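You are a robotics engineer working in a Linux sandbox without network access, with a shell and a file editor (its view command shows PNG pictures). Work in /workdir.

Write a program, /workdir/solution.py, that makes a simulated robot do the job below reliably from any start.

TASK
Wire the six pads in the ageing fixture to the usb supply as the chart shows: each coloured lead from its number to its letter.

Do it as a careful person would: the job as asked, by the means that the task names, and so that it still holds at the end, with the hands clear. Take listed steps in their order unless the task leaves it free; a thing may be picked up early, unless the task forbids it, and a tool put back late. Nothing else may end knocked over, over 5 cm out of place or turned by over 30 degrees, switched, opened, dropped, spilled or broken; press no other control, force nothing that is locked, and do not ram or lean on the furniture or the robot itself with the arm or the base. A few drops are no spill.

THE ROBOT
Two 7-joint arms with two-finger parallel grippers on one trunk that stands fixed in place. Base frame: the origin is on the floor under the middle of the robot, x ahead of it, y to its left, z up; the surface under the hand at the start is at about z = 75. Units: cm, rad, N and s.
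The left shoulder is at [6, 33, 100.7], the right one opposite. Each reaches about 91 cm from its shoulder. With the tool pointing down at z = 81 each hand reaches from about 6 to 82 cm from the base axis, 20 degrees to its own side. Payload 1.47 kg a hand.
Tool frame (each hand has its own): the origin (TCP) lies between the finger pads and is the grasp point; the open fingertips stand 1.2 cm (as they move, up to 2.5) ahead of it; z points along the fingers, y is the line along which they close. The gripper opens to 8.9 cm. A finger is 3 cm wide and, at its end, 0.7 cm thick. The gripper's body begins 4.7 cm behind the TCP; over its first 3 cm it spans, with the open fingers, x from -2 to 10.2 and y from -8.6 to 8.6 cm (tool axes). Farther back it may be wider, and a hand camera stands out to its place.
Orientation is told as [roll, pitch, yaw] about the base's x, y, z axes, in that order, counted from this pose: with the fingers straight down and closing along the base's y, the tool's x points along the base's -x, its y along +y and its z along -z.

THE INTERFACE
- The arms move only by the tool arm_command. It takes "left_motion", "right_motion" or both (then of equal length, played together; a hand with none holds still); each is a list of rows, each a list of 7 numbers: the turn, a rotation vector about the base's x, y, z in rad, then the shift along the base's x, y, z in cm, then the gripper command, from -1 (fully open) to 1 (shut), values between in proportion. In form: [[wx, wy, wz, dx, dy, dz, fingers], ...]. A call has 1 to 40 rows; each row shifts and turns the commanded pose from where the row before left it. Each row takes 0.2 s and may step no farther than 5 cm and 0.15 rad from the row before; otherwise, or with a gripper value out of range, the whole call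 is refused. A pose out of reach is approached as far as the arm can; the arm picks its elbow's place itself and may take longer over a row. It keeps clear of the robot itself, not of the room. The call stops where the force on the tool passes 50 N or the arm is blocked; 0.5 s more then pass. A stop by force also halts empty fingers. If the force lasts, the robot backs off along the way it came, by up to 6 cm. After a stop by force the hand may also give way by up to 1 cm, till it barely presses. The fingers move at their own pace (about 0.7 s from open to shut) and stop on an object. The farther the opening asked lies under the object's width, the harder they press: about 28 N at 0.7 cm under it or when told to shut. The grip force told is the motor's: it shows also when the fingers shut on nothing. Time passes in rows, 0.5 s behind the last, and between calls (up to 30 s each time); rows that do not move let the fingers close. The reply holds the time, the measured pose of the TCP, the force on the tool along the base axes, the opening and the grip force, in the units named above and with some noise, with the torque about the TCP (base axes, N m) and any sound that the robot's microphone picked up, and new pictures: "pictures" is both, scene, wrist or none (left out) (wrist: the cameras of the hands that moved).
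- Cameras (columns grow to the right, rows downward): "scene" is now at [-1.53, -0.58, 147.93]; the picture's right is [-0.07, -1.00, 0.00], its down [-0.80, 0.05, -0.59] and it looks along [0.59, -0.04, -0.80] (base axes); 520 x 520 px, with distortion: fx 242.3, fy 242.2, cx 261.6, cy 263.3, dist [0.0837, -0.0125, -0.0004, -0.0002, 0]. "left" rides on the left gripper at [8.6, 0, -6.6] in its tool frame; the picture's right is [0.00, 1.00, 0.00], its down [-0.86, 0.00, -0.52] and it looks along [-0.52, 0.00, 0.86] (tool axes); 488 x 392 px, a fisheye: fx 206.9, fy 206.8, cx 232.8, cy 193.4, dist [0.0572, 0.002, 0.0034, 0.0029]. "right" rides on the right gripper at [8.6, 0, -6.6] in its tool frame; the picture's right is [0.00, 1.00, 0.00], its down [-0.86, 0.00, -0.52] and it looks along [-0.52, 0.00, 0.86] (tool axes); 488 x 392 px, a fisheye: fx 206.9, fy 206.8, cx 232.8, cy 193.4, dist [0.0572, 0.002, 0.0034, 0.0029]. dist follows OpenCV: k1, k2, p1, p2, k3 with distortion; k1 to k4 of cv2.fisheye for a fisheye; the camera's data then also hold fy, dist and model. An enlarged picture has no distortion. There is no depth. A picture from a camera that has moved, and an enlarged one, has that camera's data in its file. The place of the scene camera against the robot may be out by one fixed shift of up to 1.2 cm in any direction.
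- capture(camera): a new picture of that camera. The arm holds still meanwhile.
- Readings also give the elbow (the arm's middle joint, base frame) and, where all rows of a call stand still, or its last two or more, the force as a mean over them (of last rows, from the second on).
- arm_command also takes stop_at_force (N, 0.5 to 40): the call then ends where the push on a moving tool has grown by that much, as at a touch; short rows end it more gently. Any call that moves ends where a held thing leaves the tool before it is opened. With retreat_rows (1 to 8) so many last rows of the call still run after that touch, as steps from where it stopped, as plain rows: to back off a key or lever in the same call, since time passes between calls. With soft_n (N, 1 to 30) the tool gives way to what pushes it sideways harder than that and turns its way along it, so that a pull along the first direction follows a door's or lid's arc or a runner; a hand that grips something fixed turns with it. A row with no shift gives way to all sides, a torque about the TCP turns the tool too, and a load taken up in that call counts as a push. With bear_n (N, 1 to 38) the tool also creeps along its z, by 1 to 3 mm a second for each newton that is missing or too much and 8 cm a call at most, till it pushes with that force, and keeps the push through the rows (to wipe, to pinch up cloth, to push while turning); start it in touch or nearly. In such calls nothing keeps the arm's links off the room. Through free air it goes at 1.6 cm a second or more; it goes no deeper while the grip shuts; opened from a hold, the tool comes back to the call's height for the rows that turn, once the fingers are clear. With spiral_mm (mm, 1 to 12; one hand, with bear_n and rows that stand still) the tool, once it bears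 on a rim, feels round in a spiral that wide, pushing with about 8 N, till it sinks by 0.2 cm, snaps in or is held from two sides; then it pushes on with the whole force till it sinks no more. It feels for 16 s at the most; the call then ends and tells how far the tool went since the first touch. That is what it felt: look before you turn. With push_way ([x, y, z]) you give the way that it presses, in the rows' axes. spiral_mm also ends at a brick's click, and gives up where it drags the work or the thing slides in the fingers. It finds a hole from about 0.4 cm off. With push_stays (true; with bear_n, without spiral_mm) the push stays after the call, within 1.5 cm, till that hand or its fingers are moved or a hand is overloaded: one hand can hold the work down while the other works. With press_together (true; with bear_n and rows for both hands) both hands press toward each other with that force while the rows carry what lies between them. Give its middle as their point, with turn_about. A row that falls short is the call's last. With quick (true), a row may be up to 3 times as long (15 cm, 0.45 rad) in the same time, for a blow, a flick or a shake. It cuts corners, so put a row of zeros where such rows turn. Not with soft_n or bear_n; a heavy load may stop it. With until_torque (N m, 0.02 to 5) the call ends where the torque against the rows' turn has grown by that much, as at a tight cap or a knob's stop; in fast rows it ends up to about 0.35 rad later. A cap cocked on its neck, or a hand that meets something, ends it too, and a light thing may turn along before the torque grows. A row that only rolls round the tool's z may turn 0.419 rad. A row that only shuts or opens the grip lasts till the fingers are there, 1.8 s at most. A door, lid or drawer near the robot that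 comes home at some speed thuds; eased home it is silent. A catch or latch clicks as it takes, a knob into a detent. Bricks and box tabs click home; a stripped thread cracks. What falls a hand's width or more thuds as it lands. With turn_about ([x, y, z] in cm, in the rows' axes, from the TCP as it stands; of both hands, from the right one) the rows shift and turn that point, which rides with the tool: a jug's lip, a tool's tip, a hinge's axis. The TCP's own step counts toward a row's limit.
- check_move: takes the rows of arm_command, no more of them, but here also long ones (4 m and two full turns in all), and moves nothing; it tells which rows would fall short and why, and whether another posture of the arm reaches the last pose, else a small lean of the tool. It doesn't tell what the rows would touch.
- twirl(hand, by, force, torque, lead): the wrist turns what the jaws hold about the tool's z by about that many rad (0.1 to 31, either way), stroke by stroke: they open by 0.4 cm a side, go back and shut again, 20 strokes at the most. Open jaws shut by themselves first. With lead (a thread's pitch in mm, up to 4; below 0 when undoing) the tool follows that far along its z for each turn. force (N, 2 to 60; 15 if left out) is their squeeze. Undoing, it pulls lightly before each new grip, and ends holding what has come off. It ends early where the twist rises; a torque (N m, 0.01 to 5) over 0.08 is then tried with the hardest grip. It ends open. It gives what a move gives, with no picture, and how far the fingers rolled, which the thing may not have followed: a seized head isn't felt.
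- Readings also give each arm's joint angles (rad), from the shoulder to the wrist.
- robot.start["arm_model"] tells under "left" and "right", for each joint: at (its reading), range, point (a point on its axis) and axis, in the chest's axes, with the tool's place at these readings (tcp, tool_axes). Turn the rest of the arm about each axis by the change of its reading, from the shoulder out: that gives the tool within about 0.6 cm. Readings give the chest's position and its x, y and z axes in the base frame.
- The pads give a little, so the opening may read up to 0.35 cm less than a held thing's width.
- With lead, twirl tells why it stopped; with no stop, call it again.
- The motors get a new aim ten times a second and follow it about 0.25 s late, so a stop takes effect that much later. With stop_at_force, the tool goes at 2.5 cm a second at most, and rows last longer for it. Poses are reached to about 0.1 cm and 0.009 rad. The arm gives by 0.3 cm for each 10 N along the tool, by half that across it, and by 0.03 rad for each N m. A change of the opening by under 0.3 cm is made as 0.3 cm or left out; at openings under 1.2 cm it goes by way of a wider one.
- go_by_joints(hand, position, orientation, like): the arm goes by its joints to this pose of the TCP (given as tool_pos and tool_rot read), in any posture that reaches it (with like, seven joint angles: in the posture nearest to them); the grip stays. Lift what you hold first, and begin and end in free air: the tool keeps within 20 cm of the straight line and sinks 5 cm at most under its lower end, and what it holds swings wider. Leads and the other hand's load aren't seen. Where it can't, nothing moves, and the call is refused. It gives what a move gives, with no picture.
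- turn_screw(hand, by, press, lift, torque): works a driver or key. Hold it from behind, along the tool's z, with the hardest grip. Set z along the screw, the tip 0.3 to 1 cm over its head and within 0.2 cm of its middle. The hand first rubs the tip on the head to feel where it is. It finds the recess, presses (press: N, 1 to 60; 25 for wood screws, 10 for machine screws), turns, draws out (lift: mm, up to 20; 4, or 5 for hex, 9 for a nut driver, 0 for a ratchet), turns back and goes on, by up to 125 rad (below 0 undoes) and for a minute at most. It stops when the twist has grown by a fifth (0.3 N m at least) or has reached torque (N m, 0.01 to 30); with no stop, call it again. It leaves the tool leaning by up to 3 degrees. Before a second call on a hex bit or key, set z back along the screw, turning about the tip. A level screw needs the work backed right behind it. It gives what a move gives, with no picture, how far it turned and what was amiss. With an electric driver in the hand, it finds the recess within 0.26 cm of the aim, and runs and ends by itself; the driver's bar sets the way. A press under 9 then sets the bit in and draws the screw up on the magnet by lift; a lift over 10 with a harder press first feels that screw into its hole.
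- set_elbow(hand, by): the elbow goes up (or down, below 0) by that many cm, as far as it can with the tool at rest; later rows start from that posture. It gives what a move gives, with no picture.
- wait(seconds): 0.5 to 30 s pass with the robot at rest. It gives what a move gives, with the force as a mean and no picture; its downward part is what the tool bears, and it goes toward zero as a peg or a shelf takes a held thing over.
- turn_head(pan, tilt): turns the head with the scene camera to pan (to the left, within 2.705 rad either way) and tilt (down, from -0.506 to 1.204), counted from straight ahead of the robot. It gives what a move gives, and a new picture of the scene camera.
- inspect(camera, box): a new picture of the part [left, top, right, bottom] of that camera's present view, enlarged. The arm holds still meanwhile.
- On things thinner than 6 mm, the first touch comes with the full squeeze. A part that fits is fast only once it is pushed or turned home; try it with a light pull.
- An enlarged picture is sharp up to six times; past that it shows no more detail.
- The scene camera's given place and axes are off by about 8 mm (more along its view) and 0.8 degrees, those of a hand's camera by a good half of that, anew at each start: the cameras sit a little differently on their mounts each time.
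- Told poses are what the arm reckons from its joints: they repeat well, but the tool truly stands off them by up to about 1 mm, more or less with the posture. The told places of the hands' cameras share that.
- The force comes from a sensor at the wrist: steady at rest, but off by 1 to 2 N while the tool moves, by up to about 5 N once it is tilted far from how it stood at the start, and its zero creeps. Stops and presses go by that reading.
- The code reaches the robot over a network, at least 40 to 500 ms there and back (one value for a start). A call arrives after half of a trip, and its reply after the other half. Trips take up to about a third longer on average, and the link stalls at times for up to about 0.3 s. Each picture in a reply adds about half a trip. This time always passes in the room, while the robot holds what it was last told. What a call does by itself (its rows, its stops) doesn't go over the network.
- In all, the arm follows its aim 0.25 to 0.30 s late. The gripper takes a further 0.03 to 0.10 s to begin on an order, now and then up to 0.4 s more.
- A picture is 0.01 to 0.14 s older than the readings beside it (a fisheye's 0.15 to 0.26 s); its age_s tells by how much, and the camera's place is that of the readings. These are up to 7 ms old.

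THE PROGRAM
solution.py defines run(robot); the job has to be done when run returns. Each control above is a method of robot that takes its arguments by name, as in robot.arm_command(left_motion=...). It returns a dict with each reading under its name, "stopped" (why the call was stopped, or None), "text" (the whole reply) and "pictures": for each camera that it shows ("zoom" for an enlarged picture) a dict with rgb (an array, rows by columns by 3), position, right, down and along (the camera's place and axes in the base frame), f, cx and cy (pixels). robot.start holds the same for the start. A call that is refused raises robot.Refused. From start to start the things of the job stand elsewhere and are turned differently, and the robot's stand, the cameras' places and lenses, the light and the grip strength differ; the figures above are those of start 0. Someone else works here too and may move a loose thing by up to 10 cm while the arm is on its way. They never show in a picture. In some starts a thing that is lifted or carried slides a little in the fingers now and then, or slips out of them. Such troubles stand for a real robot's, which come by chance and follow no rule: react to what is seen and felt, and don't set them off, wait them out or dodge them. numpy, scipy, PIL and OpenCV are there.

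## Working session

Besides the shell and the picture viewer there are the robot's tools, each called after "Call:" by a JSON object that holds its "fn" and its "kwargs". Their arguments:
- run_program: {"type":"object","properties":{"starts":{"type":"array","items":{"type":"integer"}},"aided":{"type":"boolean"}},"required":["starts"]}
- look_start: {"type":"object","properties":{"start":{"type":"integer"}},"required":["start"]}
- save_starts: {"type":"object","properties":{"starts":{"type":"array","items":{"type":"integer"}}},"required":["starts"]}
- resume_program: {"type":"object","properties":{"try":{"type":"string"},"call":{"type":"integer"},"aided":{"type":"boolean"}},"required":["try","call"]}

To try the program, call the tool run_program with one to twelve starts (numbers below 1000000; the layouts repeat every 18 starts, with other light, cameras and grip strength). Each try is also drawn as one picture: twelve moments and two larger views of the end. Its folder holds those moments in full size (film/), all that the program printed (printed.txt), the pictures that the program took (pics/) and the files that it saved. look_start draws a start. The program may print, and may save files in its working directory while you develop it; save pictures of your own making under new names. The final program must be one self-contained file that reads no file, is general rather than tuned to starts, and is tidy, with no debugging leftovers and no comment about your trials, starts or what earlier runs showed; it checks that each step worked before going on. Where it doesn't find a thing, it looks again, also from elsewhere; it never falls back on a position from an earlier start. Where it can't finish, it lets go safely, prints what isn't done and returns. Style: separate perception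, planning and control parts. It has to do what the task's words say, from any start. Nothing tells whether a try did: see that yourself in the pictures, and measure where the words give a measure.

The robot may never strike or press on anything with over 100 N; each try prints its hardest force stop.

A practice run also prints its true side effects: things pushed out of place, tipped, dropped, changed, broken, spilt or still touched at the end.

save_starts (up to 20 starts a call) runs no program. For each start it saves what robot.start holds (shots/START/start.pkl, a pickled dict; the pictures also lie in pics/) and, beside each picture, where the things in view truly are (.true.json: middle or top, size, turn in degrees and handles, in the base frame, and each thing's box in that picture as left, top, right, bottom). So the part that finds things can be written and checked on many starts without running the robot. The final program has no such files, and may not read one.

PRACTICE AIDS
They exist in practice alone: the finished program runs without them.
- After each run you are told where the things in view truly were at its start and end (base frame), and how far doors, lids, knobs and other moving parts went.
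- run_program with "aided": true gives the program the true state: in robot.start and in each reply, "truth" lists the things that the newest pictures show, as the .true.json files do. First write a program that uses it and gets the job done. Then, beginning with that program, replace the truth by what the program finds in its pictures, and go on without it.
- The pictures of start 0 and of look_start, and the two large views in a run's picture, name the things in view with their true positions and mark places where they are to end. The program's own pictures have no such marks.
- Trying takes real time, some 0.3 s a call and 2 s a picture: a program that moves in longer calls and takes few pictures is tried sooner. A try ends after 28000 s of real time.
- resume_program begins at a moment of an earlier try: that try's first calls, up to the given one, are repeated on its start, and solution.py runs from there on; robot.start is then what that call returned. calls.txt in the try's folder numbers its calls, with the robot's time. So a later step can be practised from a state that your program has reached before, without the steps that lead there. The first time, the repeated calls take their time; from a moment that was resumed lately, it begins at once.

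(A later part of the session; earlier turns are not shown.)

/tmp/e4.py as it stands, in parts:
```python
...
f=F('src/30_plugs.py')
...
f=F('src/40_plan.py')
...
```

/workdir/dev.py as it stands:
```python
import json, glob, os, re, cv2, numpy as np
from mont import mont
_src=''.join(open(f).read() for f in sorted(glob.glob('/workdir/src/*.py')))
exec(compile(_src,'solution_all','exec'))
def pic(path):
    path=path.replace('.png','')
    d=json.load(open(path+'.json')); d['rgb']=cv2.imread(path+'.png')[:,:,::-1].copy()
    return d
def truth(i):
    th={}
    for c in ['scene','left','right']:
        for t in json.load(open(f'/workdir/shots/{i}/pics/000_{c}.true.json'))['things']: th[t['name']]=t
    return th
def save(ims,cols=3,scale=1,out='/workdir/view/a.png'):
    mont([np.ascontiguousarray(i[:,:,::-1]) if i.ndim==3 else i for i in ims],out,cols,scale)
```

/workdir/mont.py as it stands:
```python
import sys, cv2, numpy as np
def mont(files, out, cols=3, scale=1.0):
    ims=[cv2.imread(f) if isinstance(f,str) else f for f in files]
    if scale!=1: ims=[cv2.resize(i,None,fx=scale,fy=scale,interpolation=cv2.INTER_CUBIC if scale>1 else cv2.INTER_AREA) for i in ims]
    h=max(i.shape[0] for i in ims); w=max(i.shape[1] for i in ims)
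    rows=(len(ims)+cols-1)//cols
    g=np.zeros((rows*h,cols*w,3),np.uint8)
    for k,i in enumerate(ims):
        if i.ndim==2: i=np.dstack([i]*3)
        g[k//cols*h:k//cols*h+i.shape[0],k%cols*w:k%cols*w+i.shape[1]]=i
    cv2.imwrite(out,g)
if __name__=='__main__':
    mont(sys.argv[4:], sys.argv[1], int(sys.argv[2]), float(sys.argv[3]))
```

```bash
cd /workdir && cat build.sh && ./build.sh dbg.py && python3 -c "import solution" && python3 -m pyflakes solution.py 2>&1 | head; cat src/50_control.py
```

```text
#!/bin/bash
# usage: build.sh [extra file appended]
cd /workdir; cat src/*.py $1 > solution.py; python3 -m py_compile solution.py
python3.13: No module named pyflakes
# =============================================================================
# Control
# =============================================================================

STIFFNESS = np.array([[25.0, 0.0, -9.5], [0.0, 13.0, 0.0], [-9.5, 0.0, 17.0]])   # N/cm: outward, sideways, up


class Rig:
    """The robot with its last readings and the errors of its cameras."""

    def __init__(self, robot):
        self.robot = robot
        self.readings = dict(robot.start)
        self.errors = {camera: np.zeros(6) for camera in ("scene", "left", "right")}
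        self.sounds = []
        self.lenses = dict(robot.start["pictures"])
        self.arms = {hand: Arm(self, hand) for hand in SIDE}

    def call(self, control, **arguments):
        reply = getattr(self.robot, control)(**arguments)
        self.readings.update(reply)
        self.sounds += re.findall(r"heard: (.*)", reply["text"])
        if re.findall(r"heard: (?!snap)", reply["text"]) or reply.get("stopped") and not arguments.get("stop_at_force"): log('  !!', reply.get('time'), control, re.findall(r"heard: (.*)", reply["text"]), reply.get("stopped")) #DBG
        return reply

    def heard(self, sound):
        """How often that sound came since it was last asked about."""
        count = sum(heard.count(sound) for heard in self.sounds)
        self.sounds = [heard.replace(sound, "") for heard in self.sounds]
        return count

    def park(self):
        for arm in self.arms.values():
            arm.park()

    def capture(self, camera):
        return View(self.call("capture", camera=camera)["pictures"][camera], self.errors[camera])

    def wide_view(self, camera):
        """The camera as it stands now, without a new picture."""
        lens = self.lenses[camera]
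        if camera in self.arms:
            pose = self.arms[camera].pose
            right, down, along = np.array([[0, 1, 0], [-0.855, 0, -0.518], [-0.518, 0, 0.855]]) @ pose.axes().T
            lens = {**lens, "right": right, "down": down, "along": along,
                    "position": pose.position + pose.axes() @ CAMERA_MOUNT}
        return View(lens, self.errors[camera])

    def enlarge(self, camera, points):
        """An enlarged picture that takes in the points."""
        wide = self.wide_view(camera)
        pixels = wide.project(np.reshape(points, (-1, 3)))
        size = np.array(wide.rgb.shape[1::-1])
        half = np.clip(np.ptp(pixels, axis=0).max() / 2, size.max() / 13, size.min() / 2 - 1)
        middle = np.clip((pixels.min(0) + pixels.max(0)) / 2, half, size - 1 - half)
        box = [int(v) for v in (*(middle - half), *(middle + half))]
        return View(self.call("inspect", camera=camera, box=box)["pictures"]["zoom"], self.errors[camera])


class Arm:
    """Moves one hand through poses and works its fingers."""

    REST_JOINTS = (0.6, -1.12, -0.75, 2.3, -0.67, 1.77, -2.78)

    def __init__(self, rig, hand):
        self.rig, self.hand = rig, hand
        self.fingers = -1.0
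        self.rest = Pose(np.array([28.0, 52.0 * SIDE[hand], 105.0]), 0.3 * SIDE[hand])

    def reading(self, name):
        return np.array(self.rig.readings[f"{self.hand}_{name}"], float)

    @property
    def pose(self):
        position, (roll, pitch, yaw) = self.reading("tool_pos"), self.reading("tool_rot")
        about = bearing(self.hand, position) + SIDE[self.hand] * (np.pi + self.reading("joint angles")[6])
        return Pose(position, about + wrap(yaw - about), pitch, roll)

    def rows(self, poses, step):
        """Rows from the present pose through the given ones."""
        rows, last = [], self.pose
        for pose in poses:
            start, change = last.vector(), pose.vector() - last.vector()
            count = int(max(np.linalg.norm(change[:3]) / step, np.abs(change[3:]).sum() / 0.145)) + 1
            for i in range(count):
                before, after = (tool_axes(*(start + change * k / count)[3:]) for k in (i, i + 1))
                turn = Rotation.from_matrix(after @ before.T).as_rotvec()
                rows.append([*turn.tolist(), *(change[:3] / count).tolist(), self.fingers])
            last = pose
        return rows

    def still(self, count):
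        return [[0.0] * 6 + [self.fingers]] * count

    def play(self, rows, **options):
        """Plays rows, up to the first stop; returns the last reply."""
        for first in range(0, len(rows), 40):
            reply = self.rig.call("arm_command", **{f"{self.hand}_motion": rows[first:first + 40]}, **options)
            if reply["stopped"]:
                break
        return reply

    def move(self, *poses, step=4.5, settle=0, **options):
        """Goes through the poses; tells whether the hand got to the last one."""
        reply = self.play(self.rows(poses, step) + self.still(settle), **options)
        miss = self.pose.vector() - poses[-1].vector()
        return not reply["stopped"] and np.linalg.norm(miss[:3]) < 0.6 and np.abs(miss[3:]).max() < 0.05

    def settle(self, pose):
        """Goes to a pose close by, as exactly as the arm can."""
        for _ in range(4):
            self.move(pose, step=1.0, settle=1)
            if np.abs(self.pose.position - pose.position).max() < 0.05:
                break

    def feel(self, way, force, step=0.1):
        """Creeps along a way till the push has grown by the force; tells whether it did."""
        count = int(np.linalg.norm(way) / step) + 1
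        rows = [[0.0, 0.0, 0.0, *(way / count).tolist(), self.fingers]] * count
        return bool(self.play(rows + self.still(1), stop_at_force=force)["stopped"])

    def press(self, force, shift=0.0):
        """Shifts the arm's aim, and further by as much as adds that force against something firm."""
        yaw = bearing(self.hand, self.pose.position)
        axes = np.array([heading(yaw), across(yaw), UP])
        shift = shift + np.linalg.solve(STIFFNESS, axes @ force) @ axes
        count = int(np.linalg.norm(shift) / 0.35) + 1
        self.play([[0.0, 0.0, 0.0, *(shift / count).tolist(), self.fingers]] * count + self.still(2))

    def rock(self, turn, point):
        """Turns the tool a little about a point, which is given in the tool frame."""
        rows = [[*(turn / 5).tolist(), 0.0, 0.0, 0.0, self.fingers]] * 5
        self.play(rows + self.still(2), turn_about=(self.pose.axes() @ point).tolist())

    @property
    def force(self):
        return self.reading("wrist_force")

    @property
    def opening(self):
        return float(self.reading("gripper_width"))

    def set_opening(self, width):
        """Sets the opening that the next rows ask for."""
        self.fingers = float(np.clip(1 - 2 * width / FULL_OPENING, -1, 1))

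    def grip(self, width):
        self.set_opening(width)
        self.play(self.still(1))

    def park(self):
        """Takes the hand to its place of rest, with the elbow out and the wrist unwound."""
        pose = self.pose
        if np.linalg.norm(pose.position - self.rest.position) > 1 and (pose.position[2] < 100 or abs(pose.yaw) < np.pi):
            self.move(replace(pose, position=pose.position * [1, 1, 0] + max(pose.position[2], 88) * UP), self.rest)
        if np.abs(self.reading("joint angles") - self.REST_JOINTS).max() > 0.6:
            self.rig.call("go_by_joints", hand=self.hand, position=self.rest.position.tolist(),
                          orientation=[0.0, 0.0, self.rest.yaw], like=list(self.REST_JOINTS))
```

Call:
{"fn": "run_program", "kwargs": {"starts": [19,21,25,26,27,31,32,34,35,29,30,23]}}

```text
start 19: the program ran to its end; ended at 1341 s after 638 calls; force stops 0; side effects: none; picture: runs/024_start19/film.png
truly, at the start (base frame, cm): red test lead middle [54.8, 1.9, 75.3]; wide red plug middle [52.6, -13.7, 75.4], turned -179.0 degrees; small red plug middle [56.9, -13.2, 75.4], turned 179.0 degrees; yellow test lead middle [39.3, -34.4, 75.2]; wide yellow plug middle [36.4, -19.2, 75.4], turned 3.0 degrees; small yellow plug middle [40.6, -18.9, 75.4], turned 3.0 degrees; blue test lead middle [55.3, -35.9, 75.3]; wide blue plug middle [55.9, -20.3, 75.4], turned -11.0 degrees; small blue plug middle [60.2, -21.3, 75.4], turned -11.0 degrees; white test lead middle [58.4, 9.2, 75.3]; wide white plug middle [54.7, -5.8, 75.4], turned 171.0 degrees; small white plug middle [58.9, -6.3, 75.4], turned 175.0 degrees; black test lead middle [54.1, 6.3, 75.4]; wide black plug middle [42.7, -5.3, 75.4], turned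 144.0 degrees; small black plug middle [47.4, -6.8, 75.5], turned 140.0 degrees; orange test lead middle [53.3, -43.1, 75.3]
truly, at the end (base frame, cm): red test lead middle [57.2, -8.5, 78.5]; wide red plug middle [62.1, 11.8, 79.2], turned 91.0 degrees; small red plug middle [62.1, -25.8, 79.2], turned -89.0 degrees; yellow test lead middle [50.9, -9.5, 77.1]; wide yellow plug middle [62.1, 7.3, 79.3], turned -90.0 degrees; small yellow plug middle [62.1, -21.2, 79.2], turned -90.0 degrees; blue test lead middle [56.0, -16.1, 77.9]; wide blue plug middle [62.1, 2.8, 79.2], turned -90.0 degrees; small blue plug middle [62.1, -34.7, 79.2], turned -90.0 degrees; white test lead middle [57.8, -13.1, 77.0]; wide white plug middle [62.0, -2.1, 79.2], turned -78.0 degrees; small white plug middle [62.1, -30.2, 79.2], turned -90.0 degrees; black test lead middle [57.7, -20.7, 78.6]; wide black plug middle [62.1, -6.2, 79.2], turned -89.0 degrees; small black plug middle [62.1, -43.6, 79.2], turned -93.0 degrees; orange test lead middle [59.2, -28.7, 78.7]
seated 12 actions 23 probes 21 pops 1

start 21: the program ran to its end; ended at 982 s after 485 calls; force stops 0; side effects: none; picture: runs/024_start21/film.png
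truly, at the start (base frame, cm): red test lead middle [34.7, 18.9, 75.3]; wide red plug middle [41.4, 5.3, 75.4], turned -146.0 degrees; small red plug middle [44.9, 7.7, 75.4], turned -146.0 degrees; yellow test lead middle [39.3, -29.7, 75.2]; wide yellow plug middle [32.1, -16.0, 75.4], turned 20.0 degrees; small yellow plug middle [36.1, -14.6, 75.4], turned 20.0 degrees; blue test lead middle [52.6, -21.6, 75.2]; wide blue plug middle [50.8, -6.9, 75.4], turned 13.0 degrees; small blue plug middle [54.9, -5.9, 75.4], turned 13.0 degrees; white test lead middle [54.8, 22.5, 75.2]; wide white plug middle [51.9, 7.3, 75.4], turned 177.0 degrees; small white plug middle [56.1, 7.0, 75.4], turned 177.0 degrees; black test lead middle [44.0, 28.2, 75.2]; wide black plug middle [33.9, 16.4, 75.4], turned 147.0 degrees; small black plug middle [37.4, 14.1, 75.4], turned 147.0 degrees; orange test lead middle [38.2, -22.5, 75.3]
truly, at the end (base frame, cm): red test lead middle [50.3, 2.1, 78.6]; wide red plug middle [57.1, 21.8, 79.2], turned -90.0 degrees; small red plug middle [57.1, -15.8, 79.2], turned -90.0 degrees; yellow test lead middle [43.8, 2.6, 76.8]; wide yellow plug middle [57.1, 17.3, 79.2], turned -90.0 degrees; small yellow plug middle [57.1, -11.2, 79.2], turned -90.0 degrees; blue test lead middle [51.4, -6.1, 77.7]; wide blue plug middle [57.1, 12.8, 79.2], turned -90.0 degrees; small blue plug middle [57.1, -24.8, 79.2], turned -90.0 degrees; white test lead middle [51.2, -8.7, 76.6]; wide white plug middle [57.1, 8.3, 79.2], turned -90.0 degrees; small white plug middle [57.1, -20.3, 79.2], turned -90.0 degrees; black test lead middle [46.2, -14.5, 76.7]; wide black plug middle [57.1, 3.8, 79.2], turned -90.0 degrees; small black plug middle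 [57.1, -33.7, 79.2], turned 90.0 degrees; orange test lead middle [49.9, -14.8, 76.4]
seated 12 actions 17 probes 12 pops 0

start 25: the program ran to its end; ended at 1127 s after 547 calls; force stops 0; side effects: none; picture: runs/024_start25/film.png
truly, at the start (base frame, cm): red test lead middle [43.9, 16.8, 75.4]; wide red plug middle [39.2, 2.3, 75.4], turned 170.0 degrees; small red plug middle [43.3, 1.6, 75.4], turned 170.0 degrees; yellow test lead middle [29.2, -23.5, 75.2]; wide yellow plug middle [25.4, -8.5, 75.4], turned 6.0 degrees; small yellow plug middle [29.6, -8.0, 75.4], turned 6.0 degrees; blue test lead middle [41.8, -24.9, 75.2]; wide blue plug middle [44.6, -9.7, 75.4], turned -18.0 degrees; small blue plug middle [48.6, -11.0, 75.4], turned -18.0 degrees; white test lead middle [38.2, 25.1, 75.3]; wide white plug middle [43.9, 10.8, 75.4], turned -156.0 degrees; small white plug middle [47.6, 12.8, 75.4], turned -153.0 degrees; black test lead middle [32.3, 30.1, 75.3]; wide black plug middle [26.7, 16.0, 75.4], turned 169.0 degrees; small black plug middle [30.5, 14.4, 75.4], turned 167.0 degrees; orange test lead middle [39.7, -23.5, 75.4]
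truly, at the end (base frame, cm): red test lead middle [46.6, 9.3, 77.8]; wide red plug middle [52.1, 26.8, 79.2], turned -89.0 degrees; small red plug middle [52.1, -10.7, 79.2], turned -90.0 degrees; yellow test lead middle [38.8, 7.7, 76.8]; wide yellow plug middle [52.1, 22.3, 79.2], turned -90.0 degrees; small yellow plug middle [52.1, -6.2, 79.2], turned -90.0 degrees; blue test lead middle [46.4, -3.3, 77.8]; wide blue plug middle [52.1, 17.8, 79.2], turned 90.0 degrees; small blue plug middle [52.1, -19.7, 79.2], turned -91.0 degrees; white test lead middle [43.5, 2.5, 77.2]; wide white plug middle [52.1, 13.3, 79.3], turned 90.0 degrees; small white plug middle [52.1, -15.2, 79.2], turned -90.0 degrees; black test lead middle [43.1, -9.9, 76.8]; wide black plug middle [52.1, 8.7, 79.2], turned -90.0 degrees; small black plug middle [52.1, -28.7, 79.2], turned -90.0 degrees; orange test lead middle [43.7, -13.0, 76.2]
seated 12 actions 20 probes 12 pops 0

start 26: the program ran to its end; ended at 1697 s after 789 calls; force stops 1, the hardest at 50 N; side effects: none; picture: runs/024_start26/film.png
truly, at the start (base frame, cm): red test lead middle [54.3, 18.0, 75.3]; wide red plug middle [51.0, 3.4, 75.4], turned 169.0 degrees; small red plug middle [55.1, 2.5, 75.4], turned 169.0 degrees; yellow test lead middle [28.2, -18.6, 74.9]; wide yellow plug middle [32.6, -3.8, 75.4], turned -24.0 degrees; small yellow plug middle [36.5, -5.5, 75.4], turned -24.0 degrees; blue test lead middle [54.9, -24.9, 75.2]; wide blue plug middle [49.5, -10.4, 75.4], turned 12.0 degrees; small blue plug middle [53.6, -9.5, 75.4], turned 12.0 degrees; white test lead middle [49.2, 34.3, 75.2]; wide white plug middle [49.2, 18.8, 75.4], turned -172.0 degrees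; small white plug middle [53.4, 19.4, 75.4], turned -172.0 degrees; black test lead middle [40.6, 28.4, 75.2]; wide black plug middle [34.7, 14.1, 75.4], turned 166.0 degrees; small black plug middle [38.8, 13.0, 75.4], turned 166.0 degrees; orange test lead middle [45.0, -17.9, 75.2]
truly, at the end (base frame, cm): red test lead middle [52.9, 12.1, 76.3]; wide red plug middle [57.1, 31.8, 79.2], turned -90.0 degrees; small red plug middle [57.1, -5.7, 79.2], turned -90.0 degrees; yellow test lead middle [44.0, 10.8, 76.7]; wide yellow plug middle [57.1, 27.3, 79.2], turned -90.0 degrees; small yellow plug middle [57.1, -1.2, 79.2], turned -90.0 degrees; blue test lead middle [46.7, 4.4, 76.1]; wide blue plug middle [57.1, 22.8, 79.2], turned -90.0 degrees; small blue plug middle [57.0, -14.5, 79.1], turned -97.0 degrees; white test lead middle [47.3, 4.9, 77.2]; wide white plug middle [57.0, 18.1, 79.2], turned -86.0 degrees; small white plug middle [57.1, -10.2, 79.2], turned -91.0 degrees; black test lead middle [46.0, -5.2, 76.8]; wide black plug middle [57.1, 13.8, 79.2], turned -89.0 degrees; small black plug middle [57.1, -23.7, 79.2], turned 89.0 degrees; orange test lead middle [49.4, -5.9, 76.7]
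seated 12 actions 34 probes 13 pops 1

start 27: the program ran to its end; ended at 894 s after 422 calls; force stops 0; side effects: none; picture: runs/024_start27/film.png
truly, at the start (base frame, cm): red test lead middle [41.9, 28.4, 75.2]; wide red plug middle [37.8, 13.5, 75.4], turned 172.0 degrees; small red plug middle [41.9, 12.9, 75.4], turned 172.0 degrees; yellow test lead middle [23.3, -21.3, 75.0]; wide yellow plug middle [27.1, -6.4, 75.4], turned -22.0 degrees; small yellow plug middle [31.0, -7.9, 75.4], turned -22.0 degrees; blue test lead middle [49.4, -30.9, 75.2]; wide blue plug middle [44.4, -16.3, 75.4], turned 11.0 degrees; small blue plug middle [48.6, -15.5, 75.4], turned 11.0 degrees; white test lead middle [47.7, 24.9, 75.2]; wide white plug middle [45.6, 9.6, 75.4], turned 180.0 degrees; small white plug middle [49.8, 9.5, 75.4], turned 180.0 degrees; black test lead middle [28.7, 26.3, 75.2]; wide black plug middle [25.6, 11.1, 75.4], turned 176.0 degrees; small black plug middle [29.8, 10.8, 75.4], turned 176.0 degrees; orange test lead middle [34.4, -34.1, 75.2]
truly, at the end (base frame, cm): red test lead middle [46.0, 3.6, 77.1]; wide red plug middle [52.1, 21.8, 79.2], turned -90.0 degrees; small red plug middle [52.1, -15.7, 79.2], turned 90.0 degrees; yellow test lead middle [38.9, 2.8, 76.6]; wide yellow plug middle [52.1, 17.3, 79.2], turned -90.0 degrees; small yellow plug middle [52.1, -11.2, 79.2], turned -91.0 degrees; blue test lead middle [45.8, -6.5, 76.4]; wide blue plug middle [52.1, 12.8, 79.2], turned -90.0 degrees; small blue plug middle [52.1, -24.7, 79.2], turned -91.0 degrees; white test lead middle [49.0, -1.9, 76.6]; wide white plug middle [52.1, 8.3, 79.2], turned -90.0 degrees; small white plug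 middle [52.1, -20.2, 79.2], turned -90.0 degrees; black test lead middle [42.8, -14.8, 77.3]; wide black plug middle [52.1, 3.7, 79.2], turned -90.0 degrees; small black plug middle [52.1, -33.7, 79.2], turned -90.0 degrees; orange test lead middle [43.3, -18.1, 76.5]
seated 12 actions 14 probes 14 pops 0

start 31: the program ran to its end; ended at 1404 s after 676 calls; force stops 0; side effects: none; picture: runs/024_start31/film.png
truly, at the start (base frame, cm): red test lead middle [48.7, 16.1, 75.2]; wide red plug middle [49.8, 0.6, 75.4], turned -168.0 degrees; small red plug middle [53.9, 1.5, 75.4], turned -168.0 degrees; yellow test lead middle [36.5, -41.5, 73.9]; wide yellow plug middle [42.1, -27.3, 75.5], turned -30.0 degrees; small yellow plug middle [45.7, -29.4, 75.4], turned -30.0 degrees; blue test lead middle [63.9, -43.4, 75.3]; wide blue plug middle [59.3, -29.2, 75.4], turned 17.0 degrees; small blue plug middle [63.3, -27.9, 75.4], turned 17.0 degrees; white test lead middle [60.4, 2.5, 75.2]; wide white plug middle [60.2, -13.3, 75.4], turned -157.0 degrees; small white plug middle [64.1, -11.7, 75.4], turned -157.0 degrees; black test lead middle [46.4, 3.1, 75.2]; wide black plug middle [46.0, -11.1, 75.4], turned 164.0 degrees; small black plug middle [50.0, -12.3, 75.4], turned 164.0 degrees; orange test lead middle [60.6, -35.4, 75.2]
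truly, at the end (base frame, cm): red test lead middle [57.1, -6.6, 76.7]; wide red plug middle [67.1, 11.8, 79.2], turned -90.0 degrees; small red plug middle [67.1, -25.7, 79.2], turned 90.0 degrees; yellow test lead middle [54.3, -8.2, 77.5]; wide yellow plug middle [67.1, 7.3, 79.2], turned -90.0 degrees; small yellow plug middle [67.1, -21.2, 79.2], turned -90.0 degrees; blue test lead middle [59.3, -17.5, 76.6]; wide blue plug middle [67.1, 2.7, 79.3], turned -88.0 degrees; small blue plug middle [67.1, -34.7, 79.2], turned -90.0 degrees; white test lead middle [61.5, -11.2, 76.6]; wide white plug middle [67.1, -1.7, 79.2], turned -90.0 degrees; small white plug middle [67.1, -30.2, 79.2], turned -90.0 degrees; black test lead middle [58.7, -24.8, 76.6]; wide black plug middle [67.1, -6.2, 79.2], turned -90.0 degrees; small black plug middle [67.1, -43.7, 79.2], turned -90.0 degrees; orange test lead middle [62.7, -25.9, 76.4]
seated 12 actions 24 probes 20 pops 1

start 32: the program ran to its end; ended at 1226 s after 591 calls; force stops 1, the hardest at 50 N; side effects: none; picture: runs/024_start32/film.png
truly, at the start (base frame, cm): red test lead middle [46.3, 24.2, 75.2]; wide red plug middle [45.4, 8.8, 75.4], turned -175.0 degrees; small red plug middle [49.6, 9.1, 75.4], turned -175.0 degrees; yellow test lead middle [41.2, -25.9, 75.2]; wide yellow plug middle [42.6, -10.9, 75.4], turned -7.0 degrees; small yellow plug middle [46.8, -11.4, 75.4], turned -7.0 degrees; blue test lead middle [49.9, -39.4, 75.3]; wide blue plug middle [54.8, -24.9, 75.4], turned -23.0 degrees; small blue plug middle [58.6, -26.5, 75.4], turned -27.0 degrees; white test lead middle [53.8, 12.6, 75.2]; wide white plug middle [55.4, -2.8, 75.4], turned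 -166.0 degrees; small white plug middle [59.5, -1.9, 75.4], turned -166.0 degrees; black test lead middle [38.9, 19.9, 75.2]; wide black plug middle [37.9, 4.4, 75.4], turned -176.0 degrees; small black plug middle [42.1, 4.7, 75.4], turned -176.0 degrees; orange test lead middle [48.4, -33.7, 75.3]
truly, at the end (base frame, cm): red test lead middle [51.9, -1.8, 76.3]; wide red plug middle [62.1, 16.8, 79.2], turned -90.0 degrees; small red plug middle [62.1, -20.7, 79.2], turned 90.0 degrees; yellow test lead middle [51.2, -3.8, 77.3]; wide yellow plug middle [62.1, 12.3, 79.2], turned -90.0 degrees; small yellow plug middle [62.1, -16.2, 79.2], turned -90.0 degrees; blue test lead middle [55.1, -11.1, 77.5]; wide blue plug middle [62.1, 7.8, 79.3], turned -90.0 degrees; small blue plug middle [62.1, -29.7, 79.2], turned -90.0 degrees; white test lead middle [56.5, -9.1, 76.5]; wide white plug middle [62.1, 3.3, 79.2], turned -90.0 degrees; small white plug middle [62.1, -25.2, 79.2], turned -90.0 degrees; black test lead middle [51.3, -19.6, 76.6]; wide black plug middle [62.0, -1.3, 79.2], turned -88.0 degrees; small black plug middle [62.1, -38.7, 79.2], turned 90.0 degrees; orange test lead middle [52.2, -26.6, 76.5]
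seated 12 actions 27 probes 14 pops 0

start 34: the program ran to its end; ended at 1433 s after 609 calls; force stops 0; side effects: none; picture: runs/024_start34/film.png
truly, at the start (base frame, cm): red test lead middle [56.7, -0.1, 75.2]; wide red plug middle [60.3, -13.2, 75.4], turned 178.0 degrees; small red plug middle [64.5, -13.4, 75.4], turned 178.0 degrees; yellow test lead middle [47.2, -23.6, 75.3]; wide yellow plug middle [46.6, -9.1, 75.4], turned 13.0 degrees; small yellow plug middle [50.7, -8.2, 75.4], turned 13.0 degrees; blue test lead middle [64.3, -37.9, 75.2]; wide blue plug middle [58.7, -23.5, 75.4], turned 13.0 degrees; small blue plug middle [62.8, -22.5, 75.4], turned 13.0 degrees; white test lead middle [60.2, 11.8, 75.2]; wide white plug middle [59.8, -3.7, 75.4], turned -174.0 degrees; small white plug middle [63.9, -3.2, 75.4], turned -174.0 degrees; black test lead middle [44.6, 15.7, 75.2]; wide black plug middle [45.1, 0.3, 75.4], turned -170.0 degrees; small black plug middle [49.3, 1.0, 75.4], turned -170.0 degrees; orange test lead middle [44.4, -31.4, 75.2]
truly, at the end (base frame, cm): red test lead middle [60.3, -2.4, 76.7]; wide red plug middle [67.1, 16.8, 79.2], turned -90.0 degrees; small red plug middle [67.1, -20.8, 79.2], turned -90.0 degrees; yellow test lead middle [57.1, -4.2, 76.3]; wide yellow plug middle [67.1, 12.3, 79.2], turned -90.0 degrees; small yellow plug middle [67.1, -16.3, 79.2], turned -90.0 degrees; blue test lead middle [62.1, -13.3, 77.1]; wide blue plug middle [67.1, 7.7, 79.2], turned -89.0 degrees; small blue plug middle [67.1, -29.7, 79.2], turned -91.0 degrees; white test lead middle [61.1, -4.7, 77.0]; wide white plug middle [67.1, 3.3, 79.2], turned -90.0 degrees; small white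 plug middle [67.1, -25.3, 79.2], turned -90.0 degrees; black test lead middle [55.9, -19.6, 77.2]; wide black plug middle [67.1, -1.2, 79.2], turned -90.0 degrees; small black plug middle [67.1, -38.7, 79.2], turned -90.0 degrees; orange test lead middle [58.8, -20.8, 76.8]
seated 12 actions 21 probes 16 pops 0

start 35: the program ran to its end; ended at 1722 s after 874 calls; force stops 0; side effects: none; picture: runs/024_start35/film.png
truly, at the start (base frame, cm): red test lead middle [34.8, 26.9, 75.3]; wide red plug middle [41.6, 12.9, 75.4], turned -146.0 degrees; small red plug middle [45.3, 15.6, 75.5], turned -148.0 degrees; yellow test lead middle [40.6, -25.5, 75.4]; wide yellow plug middle [32.1, -13.0, 75.4], turned 19.0 degrees; small yellow plug middle [34.5, -11.1, 75.4], turned 25.0 degrees; blue test lead middle [54.3, -24.2, 75.2]; wide blue plug middle [49.4, -9.5, 75.4], turned 10.0 degrees; small blue plug middle [53.6, -8.7, 75.4], turned 10.0 degrees; white test lead middle [53.8, 20.0, 75.2]; wide white plug middle [50.4, 4.8, 75.4], turned 175.0 degrees; small white plug middle [54.5, 4.5, 75.4], turned 175.0 degrees; black test lead middle [41.9, 27.6, 75.3]; wide black plug middle [32.3, 15.6, 75.5], turned 150.0 degrees; small black plug middle [36.2, 13.0, 75.5], turned 149.0 degrees; orange test lead middle [40.9, -15.8, 75.2]
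truly, at the end (base frame, cm): red test lead middle [47.6, 6.3, 76.4]; wide red plug middle [57.1, 26.8, 79.2], turned -91.0 degrees; small red plug middle [57.1, -10.7, 79.2], turned -90.0 degrees; yellow test lead middle [43.9, 7.7, 76.5]; wide yellow plug middle [57.1, 22.3, 79.2], turned -90.0 degrees; small yellow plug middle [57.1, -6.2, 79.2], turned -90.0 degrees; blue test lead middle [51.2, -1.2, 77.4]; wide blue plug middle [57.1, 17.8, 79.2], turned -90.0 degrees; small blue plug middle [57.1, -19.7, 79.2], turned -90.0 degrees; white test lead middle [52.0, -0.1, 76.3]; wide white plug middle [57.1, 13.3, 79.2], turned -90.0 degrees; small white plug middle [57.1, -15.2, 79.2], turned -90.0 degrees; black test lead middle [46.2, -11.5, 77.2]; wide black plug middle [57.1, 8.7, 79.2], turned -90.0 degrees; small black plug middle [57.1, -28.7, 79.2], turned 90.0 degrees; orange test lead middle [49.2, -10.4, 76.8]
seated 12 actions 34 probes 13 pops 1

start 29: the program ran to its end; ended at 802 s after 415 calls; force stops 0; side effects: none; picture: runs/024_start29/film.png
truly, at the start (base frame, cm): red test lead middle [37.2, 25.6, 75.2]; wide red plug middle [41.3, 10.8, 75.4], turned -157.0 degrees; small red plug middle [45.2, 12.4, 75.4], turned -157.0 degrees; yellow test lead middle [33.6, -13.9, 75.2]; wide yellow plug middle [30.2, 1.2, 75.4], turned 6.0 degrees; small yellow plug middle [34.4, 1.5, 75.4], turned 5.0 degrees; blue test lead middle [52.1, -17.0, 75.2]; wide blue plug middle [48.9, -2.7, 75.4], turned 20.0 degrees; small blue plug middle [52.8, -1.2, 75.4], turned 20.0 degrees; white test lead middle [49.1, 21.4, 75.2]; wide white plug middle [49.5, 5.9, 75.4], turned -171.0 degrees; small white plug middle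 [53.6, 6.5, 75.4], turned -171.0 degrees; black test lead middle [25.2, 25.1, 71.9]; wide black plug middle [31.2, 11.9, 75.5], turned -146.0 degrees; small black plug middle [34.5, 14.4, 75.5], turned -144.0 degrees; orange test lead middle [36.4, -21.7, 75.3]
truly, at the end (base frame, cm): red test lead middle [50.5, 7.9, 76.4]; wide red plug middle [57.1, 26.8, 79.2], turned -90.0 degrees; small red plug middle [57.1, -10.7, 79.2], turned -90.0 degrees; yellow test lead middle [46.4, 2.6, 76.8]; wide yellow plug middle [57.1, 22.3, 79.2], turned -90.0 degrees; small yellow plug middle [57.1, -6.2, 79.2], turned -90.0 degrees; blue test lead middle [50.8, -1.0, 77.0]; wide blue plug middle [57.1, 17.8, 79.2], turned -90.0 degrees; small blue plug middle [57.1, -19.7, 79.2], turned -90.0 degrees; white test lead middle [53.9, 2.9, 76.7]; wide white plug middle [57.1, 13.3, 79.2], turned -90.0 degrees; small white plug middle [57.1, -15.2, 79.2], turned -90.0 degrees; black test lead middle [49.3, -9.7, 77.6]; wide black plug middle [57.0, 8.7, 79.2], turned -87.0 degrees; small black plug middle [57.1, -28.7, 79.2], turned -90.0 degrees; orange test lead middle [47.9, -12.5, 76.4]
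seated 12 actions 14 probes 12 pops 0

start 30: the program ran to its end; ended at 961 s after 502 calls; force stops 0; side effects: none; picture: runs/024_start30/film.png
truly, at the start (base frame, cm): red test lead middle [38.4, 17.6, 75.2]; wide red plug middle [39.6, 2.2, 75.4], turned -168.0 degrees; small red plug middle [43.8, 3.0, 75.4], turned -168.0 degrees; yellow test lead middle [26.4, -14.4, 75.2]; wide yellow plug middle [28.0, 1.0, 75.4], turned -14.0 degrees; small yellow plug middle [32.1, 0.0, 75.4], turned -14.0 degrees; blue test lead middle [47.6, -21.6, 75.2]; wide blue plug middle [44.9, -7.6, 75.4], turned 24.0 degrees; small blue plug middle [48.8, -5.9, 75.4], turned 24.0 degrees; white test lead middle [47.8, 29.8, 75.2]; wide white plug middle [46.0, 15.8, 75.4], turned 158.0 degrees; small white plug middle [49.9, 14.2, 75.4], turned 158.0 degrees; black test lead middle [28.5, 39.6, 75.2]; wide black plug middle [29.0, 24.1, 75.4], turned -170.0 degrees; small black plug middle [33.1, 24.8, 75.4], turned -170.0 degrees; orange test lead middle [37.5, -21.8, 75.2]
truly, at the end (base frame, cm): red test lead middle [44.1, 16.2, 77.3]; wide red plug middle [52.1, 31.8, 79.2], turned -90.0 degrees; small red plug middle [52.1, -5.7, 79.2], turned -90.0 degrees; yellow test lead middle [38.9, 11.5, 76.5]; wide yellow plug middle [52.1, 27.3, 79.1], turned -90.0 degrees; small yellow plug middle [52.1, -1.2, 79.2], turned -90.0 degrees; blue test lead middle [40.6, 3.9, 76.5]; wide blue plug middle [52.1, 22.7, 79.2], turned -89.0 degrees; small blue plug middle [52.1, -14.7, 79.2], turned -90.0 degrees; white test lead middle [49.5, 8.4, 76.7]; wide white plug middle [52.1, 18.3, 79.2], turned -90.0 degrees; small white plug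 middle [52.1, -10.2, 79.2], turned -90.0 degrees; black test lead middle [41.3, -4.6, 77.5]; wide black plug middle [52.1, 13.7, 79.2], turned -90.0 degrees; small black plug middle [52.1, -23.7, 79.2], turned -90.0 degrees; orange test lead middle [39.2, -6.1, 76.6]
seated 12 actions 19 probes 12 pops 0

start 23: the program ran to its end; ended at 1238 s after 555 calls; force stops 0; side effects: none; picture: runs/024_start23/film.png
truly, at the start (base frame, cm): red test lead middle [40.0, 21.8, 75.3]; wide red plug middle [41.2, 6.6, 75.6], turned -169.0 degrees; small red plug middle [45.1, 7.0, 75.5], turned -167.0 degrees; yellow test lead middle [32.7, -20.2, 75.2]; wide yellow plug middle [36.2, -5.2, 75.4], turned -20.0 degrees; small yellow plug middle [40.1, -6.6, 75.4], turned -19.0 degrees; blue test lead middle [51.5, -30.2, 75.2]; wide blue plug middle [49.7, -14.8, 75.4], turned -1.0 degrees; small blue plug middle [53.9, -14.9, 75.4], turned -1.0 degrees; white test lead middle [53.0, 18.4, 75.3]; wide white plug middle [51.6, 3.7, 75.4], turned 168.0 degrees; small white plug middle [55.7, 2.8, 75.4], turned 168.0 degrees; black test lead middle [42.4, 15.2, 75.3]; wide black plug middle [32.1, 3.7, 75.4], turned 146.0 degrees; small black plug middle [35.6, 1.3, 75.4], turned 146.0 degrees; orange test lead middle [33.4, -27.9, 75.3]
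truly, at the end (base frame, cm): red test lead middle [49.8, 2.1, 77.5]; wide red plug middle [57.1, 21.7, 79.2], turned -89.0 degrees; small red plug middle [57.1, -15.8, 79.2], turned -90.0 degrees; yellow test lead middle [43.8, 2.7, 76.6]; wide yellow plug middle [57.1, 17.3, 79.1], turned -90.0 degrees; small yellow plug middle [57.1, -11.2, 79.2], turned -90.0 degrees; blue test lead middle [51.2, -6.2, 76.8]; wide blue plug middle [57.1, 12.8, 79.2], turned -90.0 degrees; small blue plug middle [57.1, -24.7, 79.2], turned -91.0 degrees; white test lead middle [52.3, -6.0, 76.2]; wide white plug middle [57.1, 8.3, 79.2], turned -90.0 degrees; small white plug middle [57.1, -20.3, 79.2], turned -90.0 degrees; black test lead middle [48.2, -12.1, 76.9]; wide black plug middle [57.1, 3.8, 79.2], turned -90.0 degrees; small black plug middle [57.1, -33.7, 79.2], turned 90.0 degrees; orange test lead middle [47.3, -16.9, 76.9]
seated 12 actions 18 probes 14 pops 0
```

```bash
cd /workdir && cp -r src src_024; ls runs/024_start19 runs/024_start19/film | head -50; python3 sm.py 024_start19; python3 sm.py 024_start26
```

```text
runs/024_start19:
calls.txt
film
film.png
hand09_1.pkl
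log.txt
pics
printed.txt
solution.py

runs/024_start19/film:
00_0s.png
01_39s.png
02_87s.png
03_146s.png
04_226s.png
05_330s.png
06_423s.png
07_589s.png
08_809s.png
09_999s.png
10_1172s.png
11_1341s.png
0 42 0+12 wblue 55,-20 r MOVE y-282 L[0. 0.] => g1.63 laid(51 -20 0.15)
1 101 0+12 sblue 60,-21 r SWEEP => dn0.40 swept
2 131 0+12 swhite 58,-6 r SWEEP => swept
3 162 0+11 wwhite 54,-5 l PULL at(57,19) by(-5,11) => dn0.28 g0.0
4 187 0+12 sred 55,-13 r off-0.8 in-2 y-85  => g1.31 t0.02 p*5 S19 [-0.15 0.01]
5 272 1+11 wred 52,-14 l off-0.7 y280  => g1.63 t0.38 p*5 S19 
6 362 2+10 sblue 59,-20 r SWEEP => swept
7 389 2+10 swhite 56,-6 r PULL at(57,8) by(-8,4) => g0.23 SNAG[0.6, -0.2, -0.5] !!['pop'] None OUT red wide
8 423 1+11 wred 48,10 l off-0.7 in1 y9 esc3.0 L[0. 0.] => en0.13 dn0.12 g1.63 t0.87 laid(52 5 0.49)
9 485 1+11 wred 52,6 l off-0.7 in2 y-37 esc3.0 L[0. 0.] => g1.79 h1.84 *roll22 t0.76 laid(49 -11 0.37)
10 577 1+11 wred 49,-11 s0.88E r PASS off2.2 y-158 L[0. 0.] => dn0.18 g0.92 PASSED1.63 t0.54 p S19 
11 676 2+10 swhite 56,-6 r off-0.8 y-95  => g1.31 t-0.03 p S19 
12 733 3+9 wwhite 45,-4 l off-0.7 y256  => g1.63 t0.35 p S19 
13 796 4+8 wblue 50,-19 l off-0.7 y83  => g1.63 t0.31 p S20 
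14 859 5+7 sblue 62,-12 s0.53 r SWEEP => swept
15 888 5+7 sblue 56,-12 s0.83 r off-0.9 y-297 esc2.5 L[-0. -2.] => g1.31 t0.14 p S19 
16 958 6+6 sorange 47,-26 r PULL at(48,-34) by(-3,-9) => g0.32
17 985 6+6 sorange 47,-24 r off-0.8 y-247  => g1.31 t0.13 p S19 
18 1042 7+5 worange 45,-35 r off-0.7 y-274  => g1.63 t0.19 p S19 
19 1103 8+4 wblack 39,-6 l off-0.7 y229  => g1.63 t0.40 p S17 
20 1164 9+3 sblack 46,9 r off-0.8 y-243  => g1.31 t-0.00 p S20 
21 1236 10+2 syellow 40,-18 r off-0.9 y-267  => g1.29 t0.11 p S19 
22 1286 11+1 wyellow 36,-19 l off-0.7 y112  => g1.63 t0.36 p S19 
0 48 0+12 wred 51,3 r MOVE y-101  => g1.63 laid(46 5 0.12)
1 104 0+12 sred 55,2 r SWEEP => dn0.12 swept
2 138 0+12 sred 50,2 r off-0.8 y-111  => g1.31 t0.06 p S19 
3 195 1+11 wblue 49,-10 l MOVE y102 L[0. 0.] => ld-0.14 g1.63 laid(39 -13 0.19)
4 247 1+11 sblue 53,-9 r SWEEP => dn-0.12 swept
5 280 1+11 wwhite 49,18 l PULL at(48,25) by(-1,6) => g0.32
6 322 1+11 swhite 53,19 l SWEEP => dn0.25 swept
7 352 1+11 wred 44,6 l off-0.7 y286 L[0. 0.] => g1.63 t0.30 p S19 
8 428 2+10 sblue 50,-9 l off-0.9 y106  => g1.29 t0.06 p S19 
9 487 3+9 wblue 38,-12 l off-0.7 y109  => g1.63 t0.13 p S19 
10 554 4+8 swhite 50,19 l PULL at(47,31) by(-3,12) => g0.28
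11 588 4+8 wwhite 45,36 l off-0.7 y298 L[0. 0.] => dn0.13 g1.68 *roll6 t0.25 p S22 
12 674 5+7 swhite 49,18 r off-0.8 in2 y-129 esc3.0 L[0. 0.] => en0.15 slide
13 707 5+7 swhite 49,18 r off-0.8 y-137 L[0. 0.] => dn0.14 g1.31 t0.02 p S19 
14 776 6+6 sorange 46,-2 r off-0.9 y-268 esc2.5 L[ 0.5 -0.9] => g1.29 t0.23 p S19 
15 849 7+5 worange 42,-2 s0.90 r PULL at(43,-10) by(-2,-9) => dn0.30 g0.21 SNAG[2.7, 0.8, 0.5]
16 880 7+5 worange 42,-2 l off-1.2 in-2 y89 esc2.5 L[-0.9 -0.5] => g1.68 !!['pop'] None t-0.43 p S19  OUT white small
17 944 7+5 swhite 49,-7 s1.00 r PULL at(47,9) by(-14,14) => g0.28 SNAG[3.4, 0.1, 0.3]
18 979 7+5 swhite 50,-7 s0.91 l PULL at(49,5) by(-5,15) => dn0.31 g0.0
19 1001 7+5 swhite 50,-8 s0.88 l PULL at(49,8) by(-12,11) => dn0.33 g0.0
20 1024 7+5 swhite 51,-8 s0.82 r PULL at(48,3) by(-8,14) => dn0.29 g0.0
21 1047 7+5 swhite 50,-7 s0.80 l PULL at(48,7) by(-12,11) => dn0.30 g0.21
22 1080 7+5 swhite 40,12 l off-0.9 y-32 esc2.5  => g1.31 laid(51 -11 0.42)
23 1153 7+4 swhite 50,-11 r off-0.8 in1 y-55 esc2.5 L[0. 0.] => ld0.38 en0.16 dn0.15 g1.52 h1.52 *roll42 laid(41 -11 0.43)
24 1211 7+4 swhite 41,-11 l PASS off2.0 y101  => g1.52 !![] stopped in row 1 (left hand): t h0.0
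25 1241 7+4 swhite 41,-11 l PASS off2.0 y100  => g1.31
26 1270 7+4 swhite 41,-11 r off-0.9 y-80  => g1.36 *roll4 t0.10 p S17 
27 1319 8+3 wblack 34,14 l PULL at(37,23) by(2,6) => g0.28
28 1348 8+4 wblack 35,19 l off-0.7 in-2 y256 esc2.5 L[0. 0.] => en0.11 g1.63 t-0.38 p S19 
29 1412 9+3 sblack 34,13 r off-0.8 y-153  => g1.52 h0.81
30 1444 9+3 sblack 34,13 s0.94E l PASS off2.0 y28  => g0.81 PASSED1.31 t-0.08 p S19 
31 1544 10+2 syellow 39,-4 l off-0.8 in-2 y57 L[-0.9 0.5] => en0.51 slide
32 1573 10+2 syellow 40,-3 l off-0.9 in2 y53 esc3.0 L[0. 0.] => g1.29 t0.02 p S17 
33 1632 11+1 wyellow 31,-1 l off-0.7 y57  => g1.63 t0.19 p S19 
```

View /workdir/runs/024_start19/film.png

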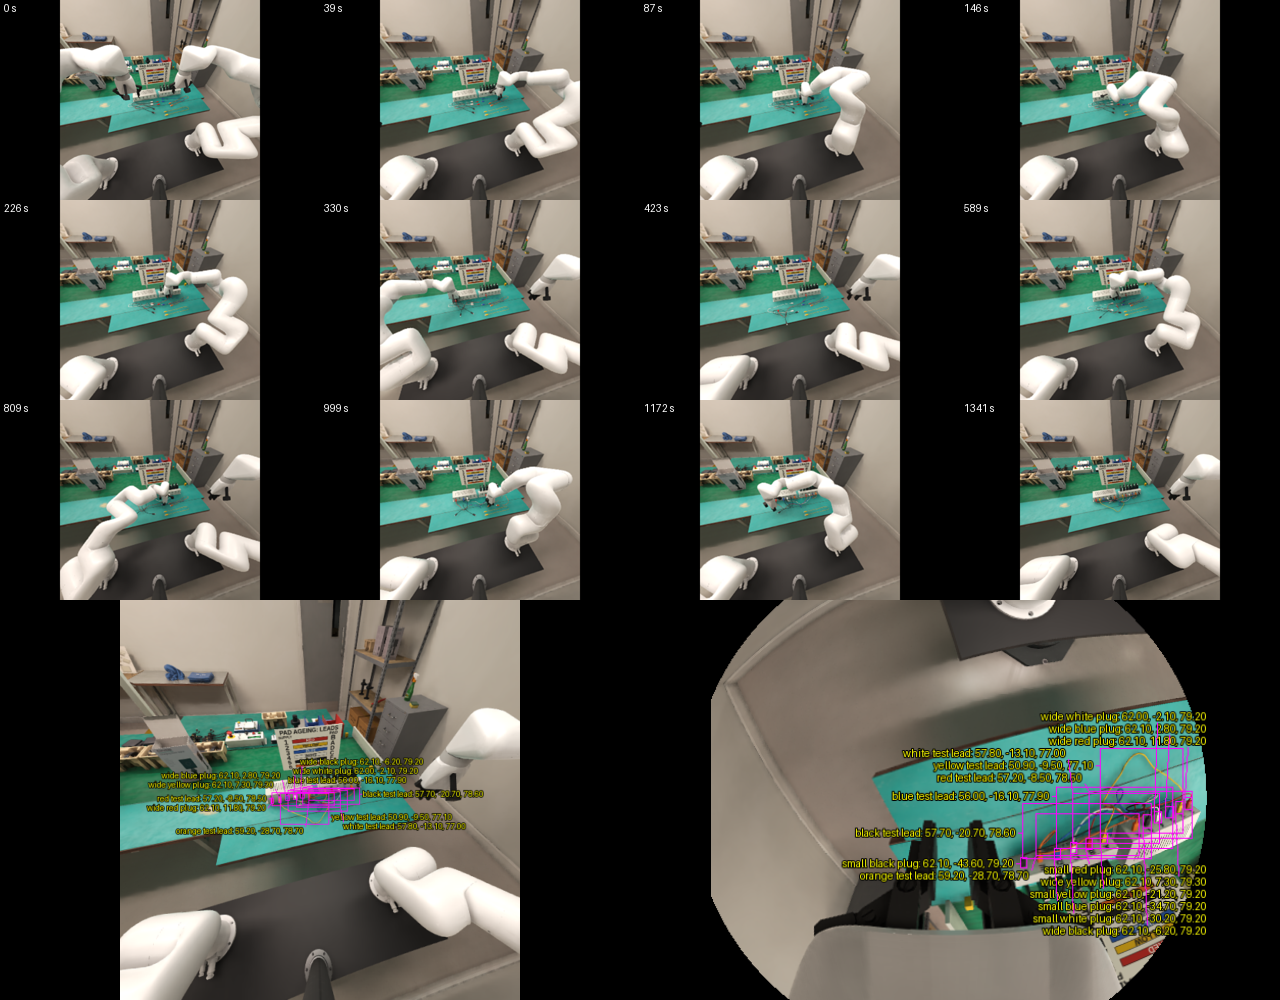

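```bash
cd /workdir && cat t10.py; ls runs/024_start19/pics | tail -4; cat > endv.py <<'E'
# endv.py RUN... : final overview zooms cropped round the boxes
import sys,glob,re,numpy as np,cv2
from dev import *
ims=[]
for run in sys.argv[1:]:
    fs=sorted(glob.glob(f'runs/{run}/pics/*zoom.png'),key=lambda f:int(f.split('/')[-1].split('_')[0]))[-2:]
    ims+= [cv2.imread(f)[...,::-1] for f in fs]
print([i.shape for i in ims])
save(ims,2,0.7)
E
python3 endv.py 024_start19 024_start26
```

```text
from dev import *
from t9 import *
ims=[]
for a in sys.argv[1:]:
    run,i=a.split(':'); ps,err=calib(run)
    vs=[View(pic(z),err['scene']) for z in overviews(run)[int(i)]]
    mid=(ps[0].centre+ps[1].centre)/2
    P=patch(np.array([mid[0]-13,mid[1],75.4]),np.array([0,-1.,0]),np.array([-1.,0,0]),75,36,0.15)
    out=np.zeros(P.shape,np.uint8)
    for v in vs:
        m=v.shows(P); out[m]=np.clip(v.sample(P,levelled(v))[m]*255,0,255)
    for g in (0,10,20): out[int((5+g)/0.15),::6]=255
    cv2.putText(out,a[4:],(4,230),0,0.5,(255,255,0),1); ims.append(out)
save(ims,3,1)
692_zoom.json
692_zoom.png
693_zoom.json
693_zoom.png
[(520, 520, 3), (520, 520, 3), (520, 520, 3), (520, 520, 3)]
```

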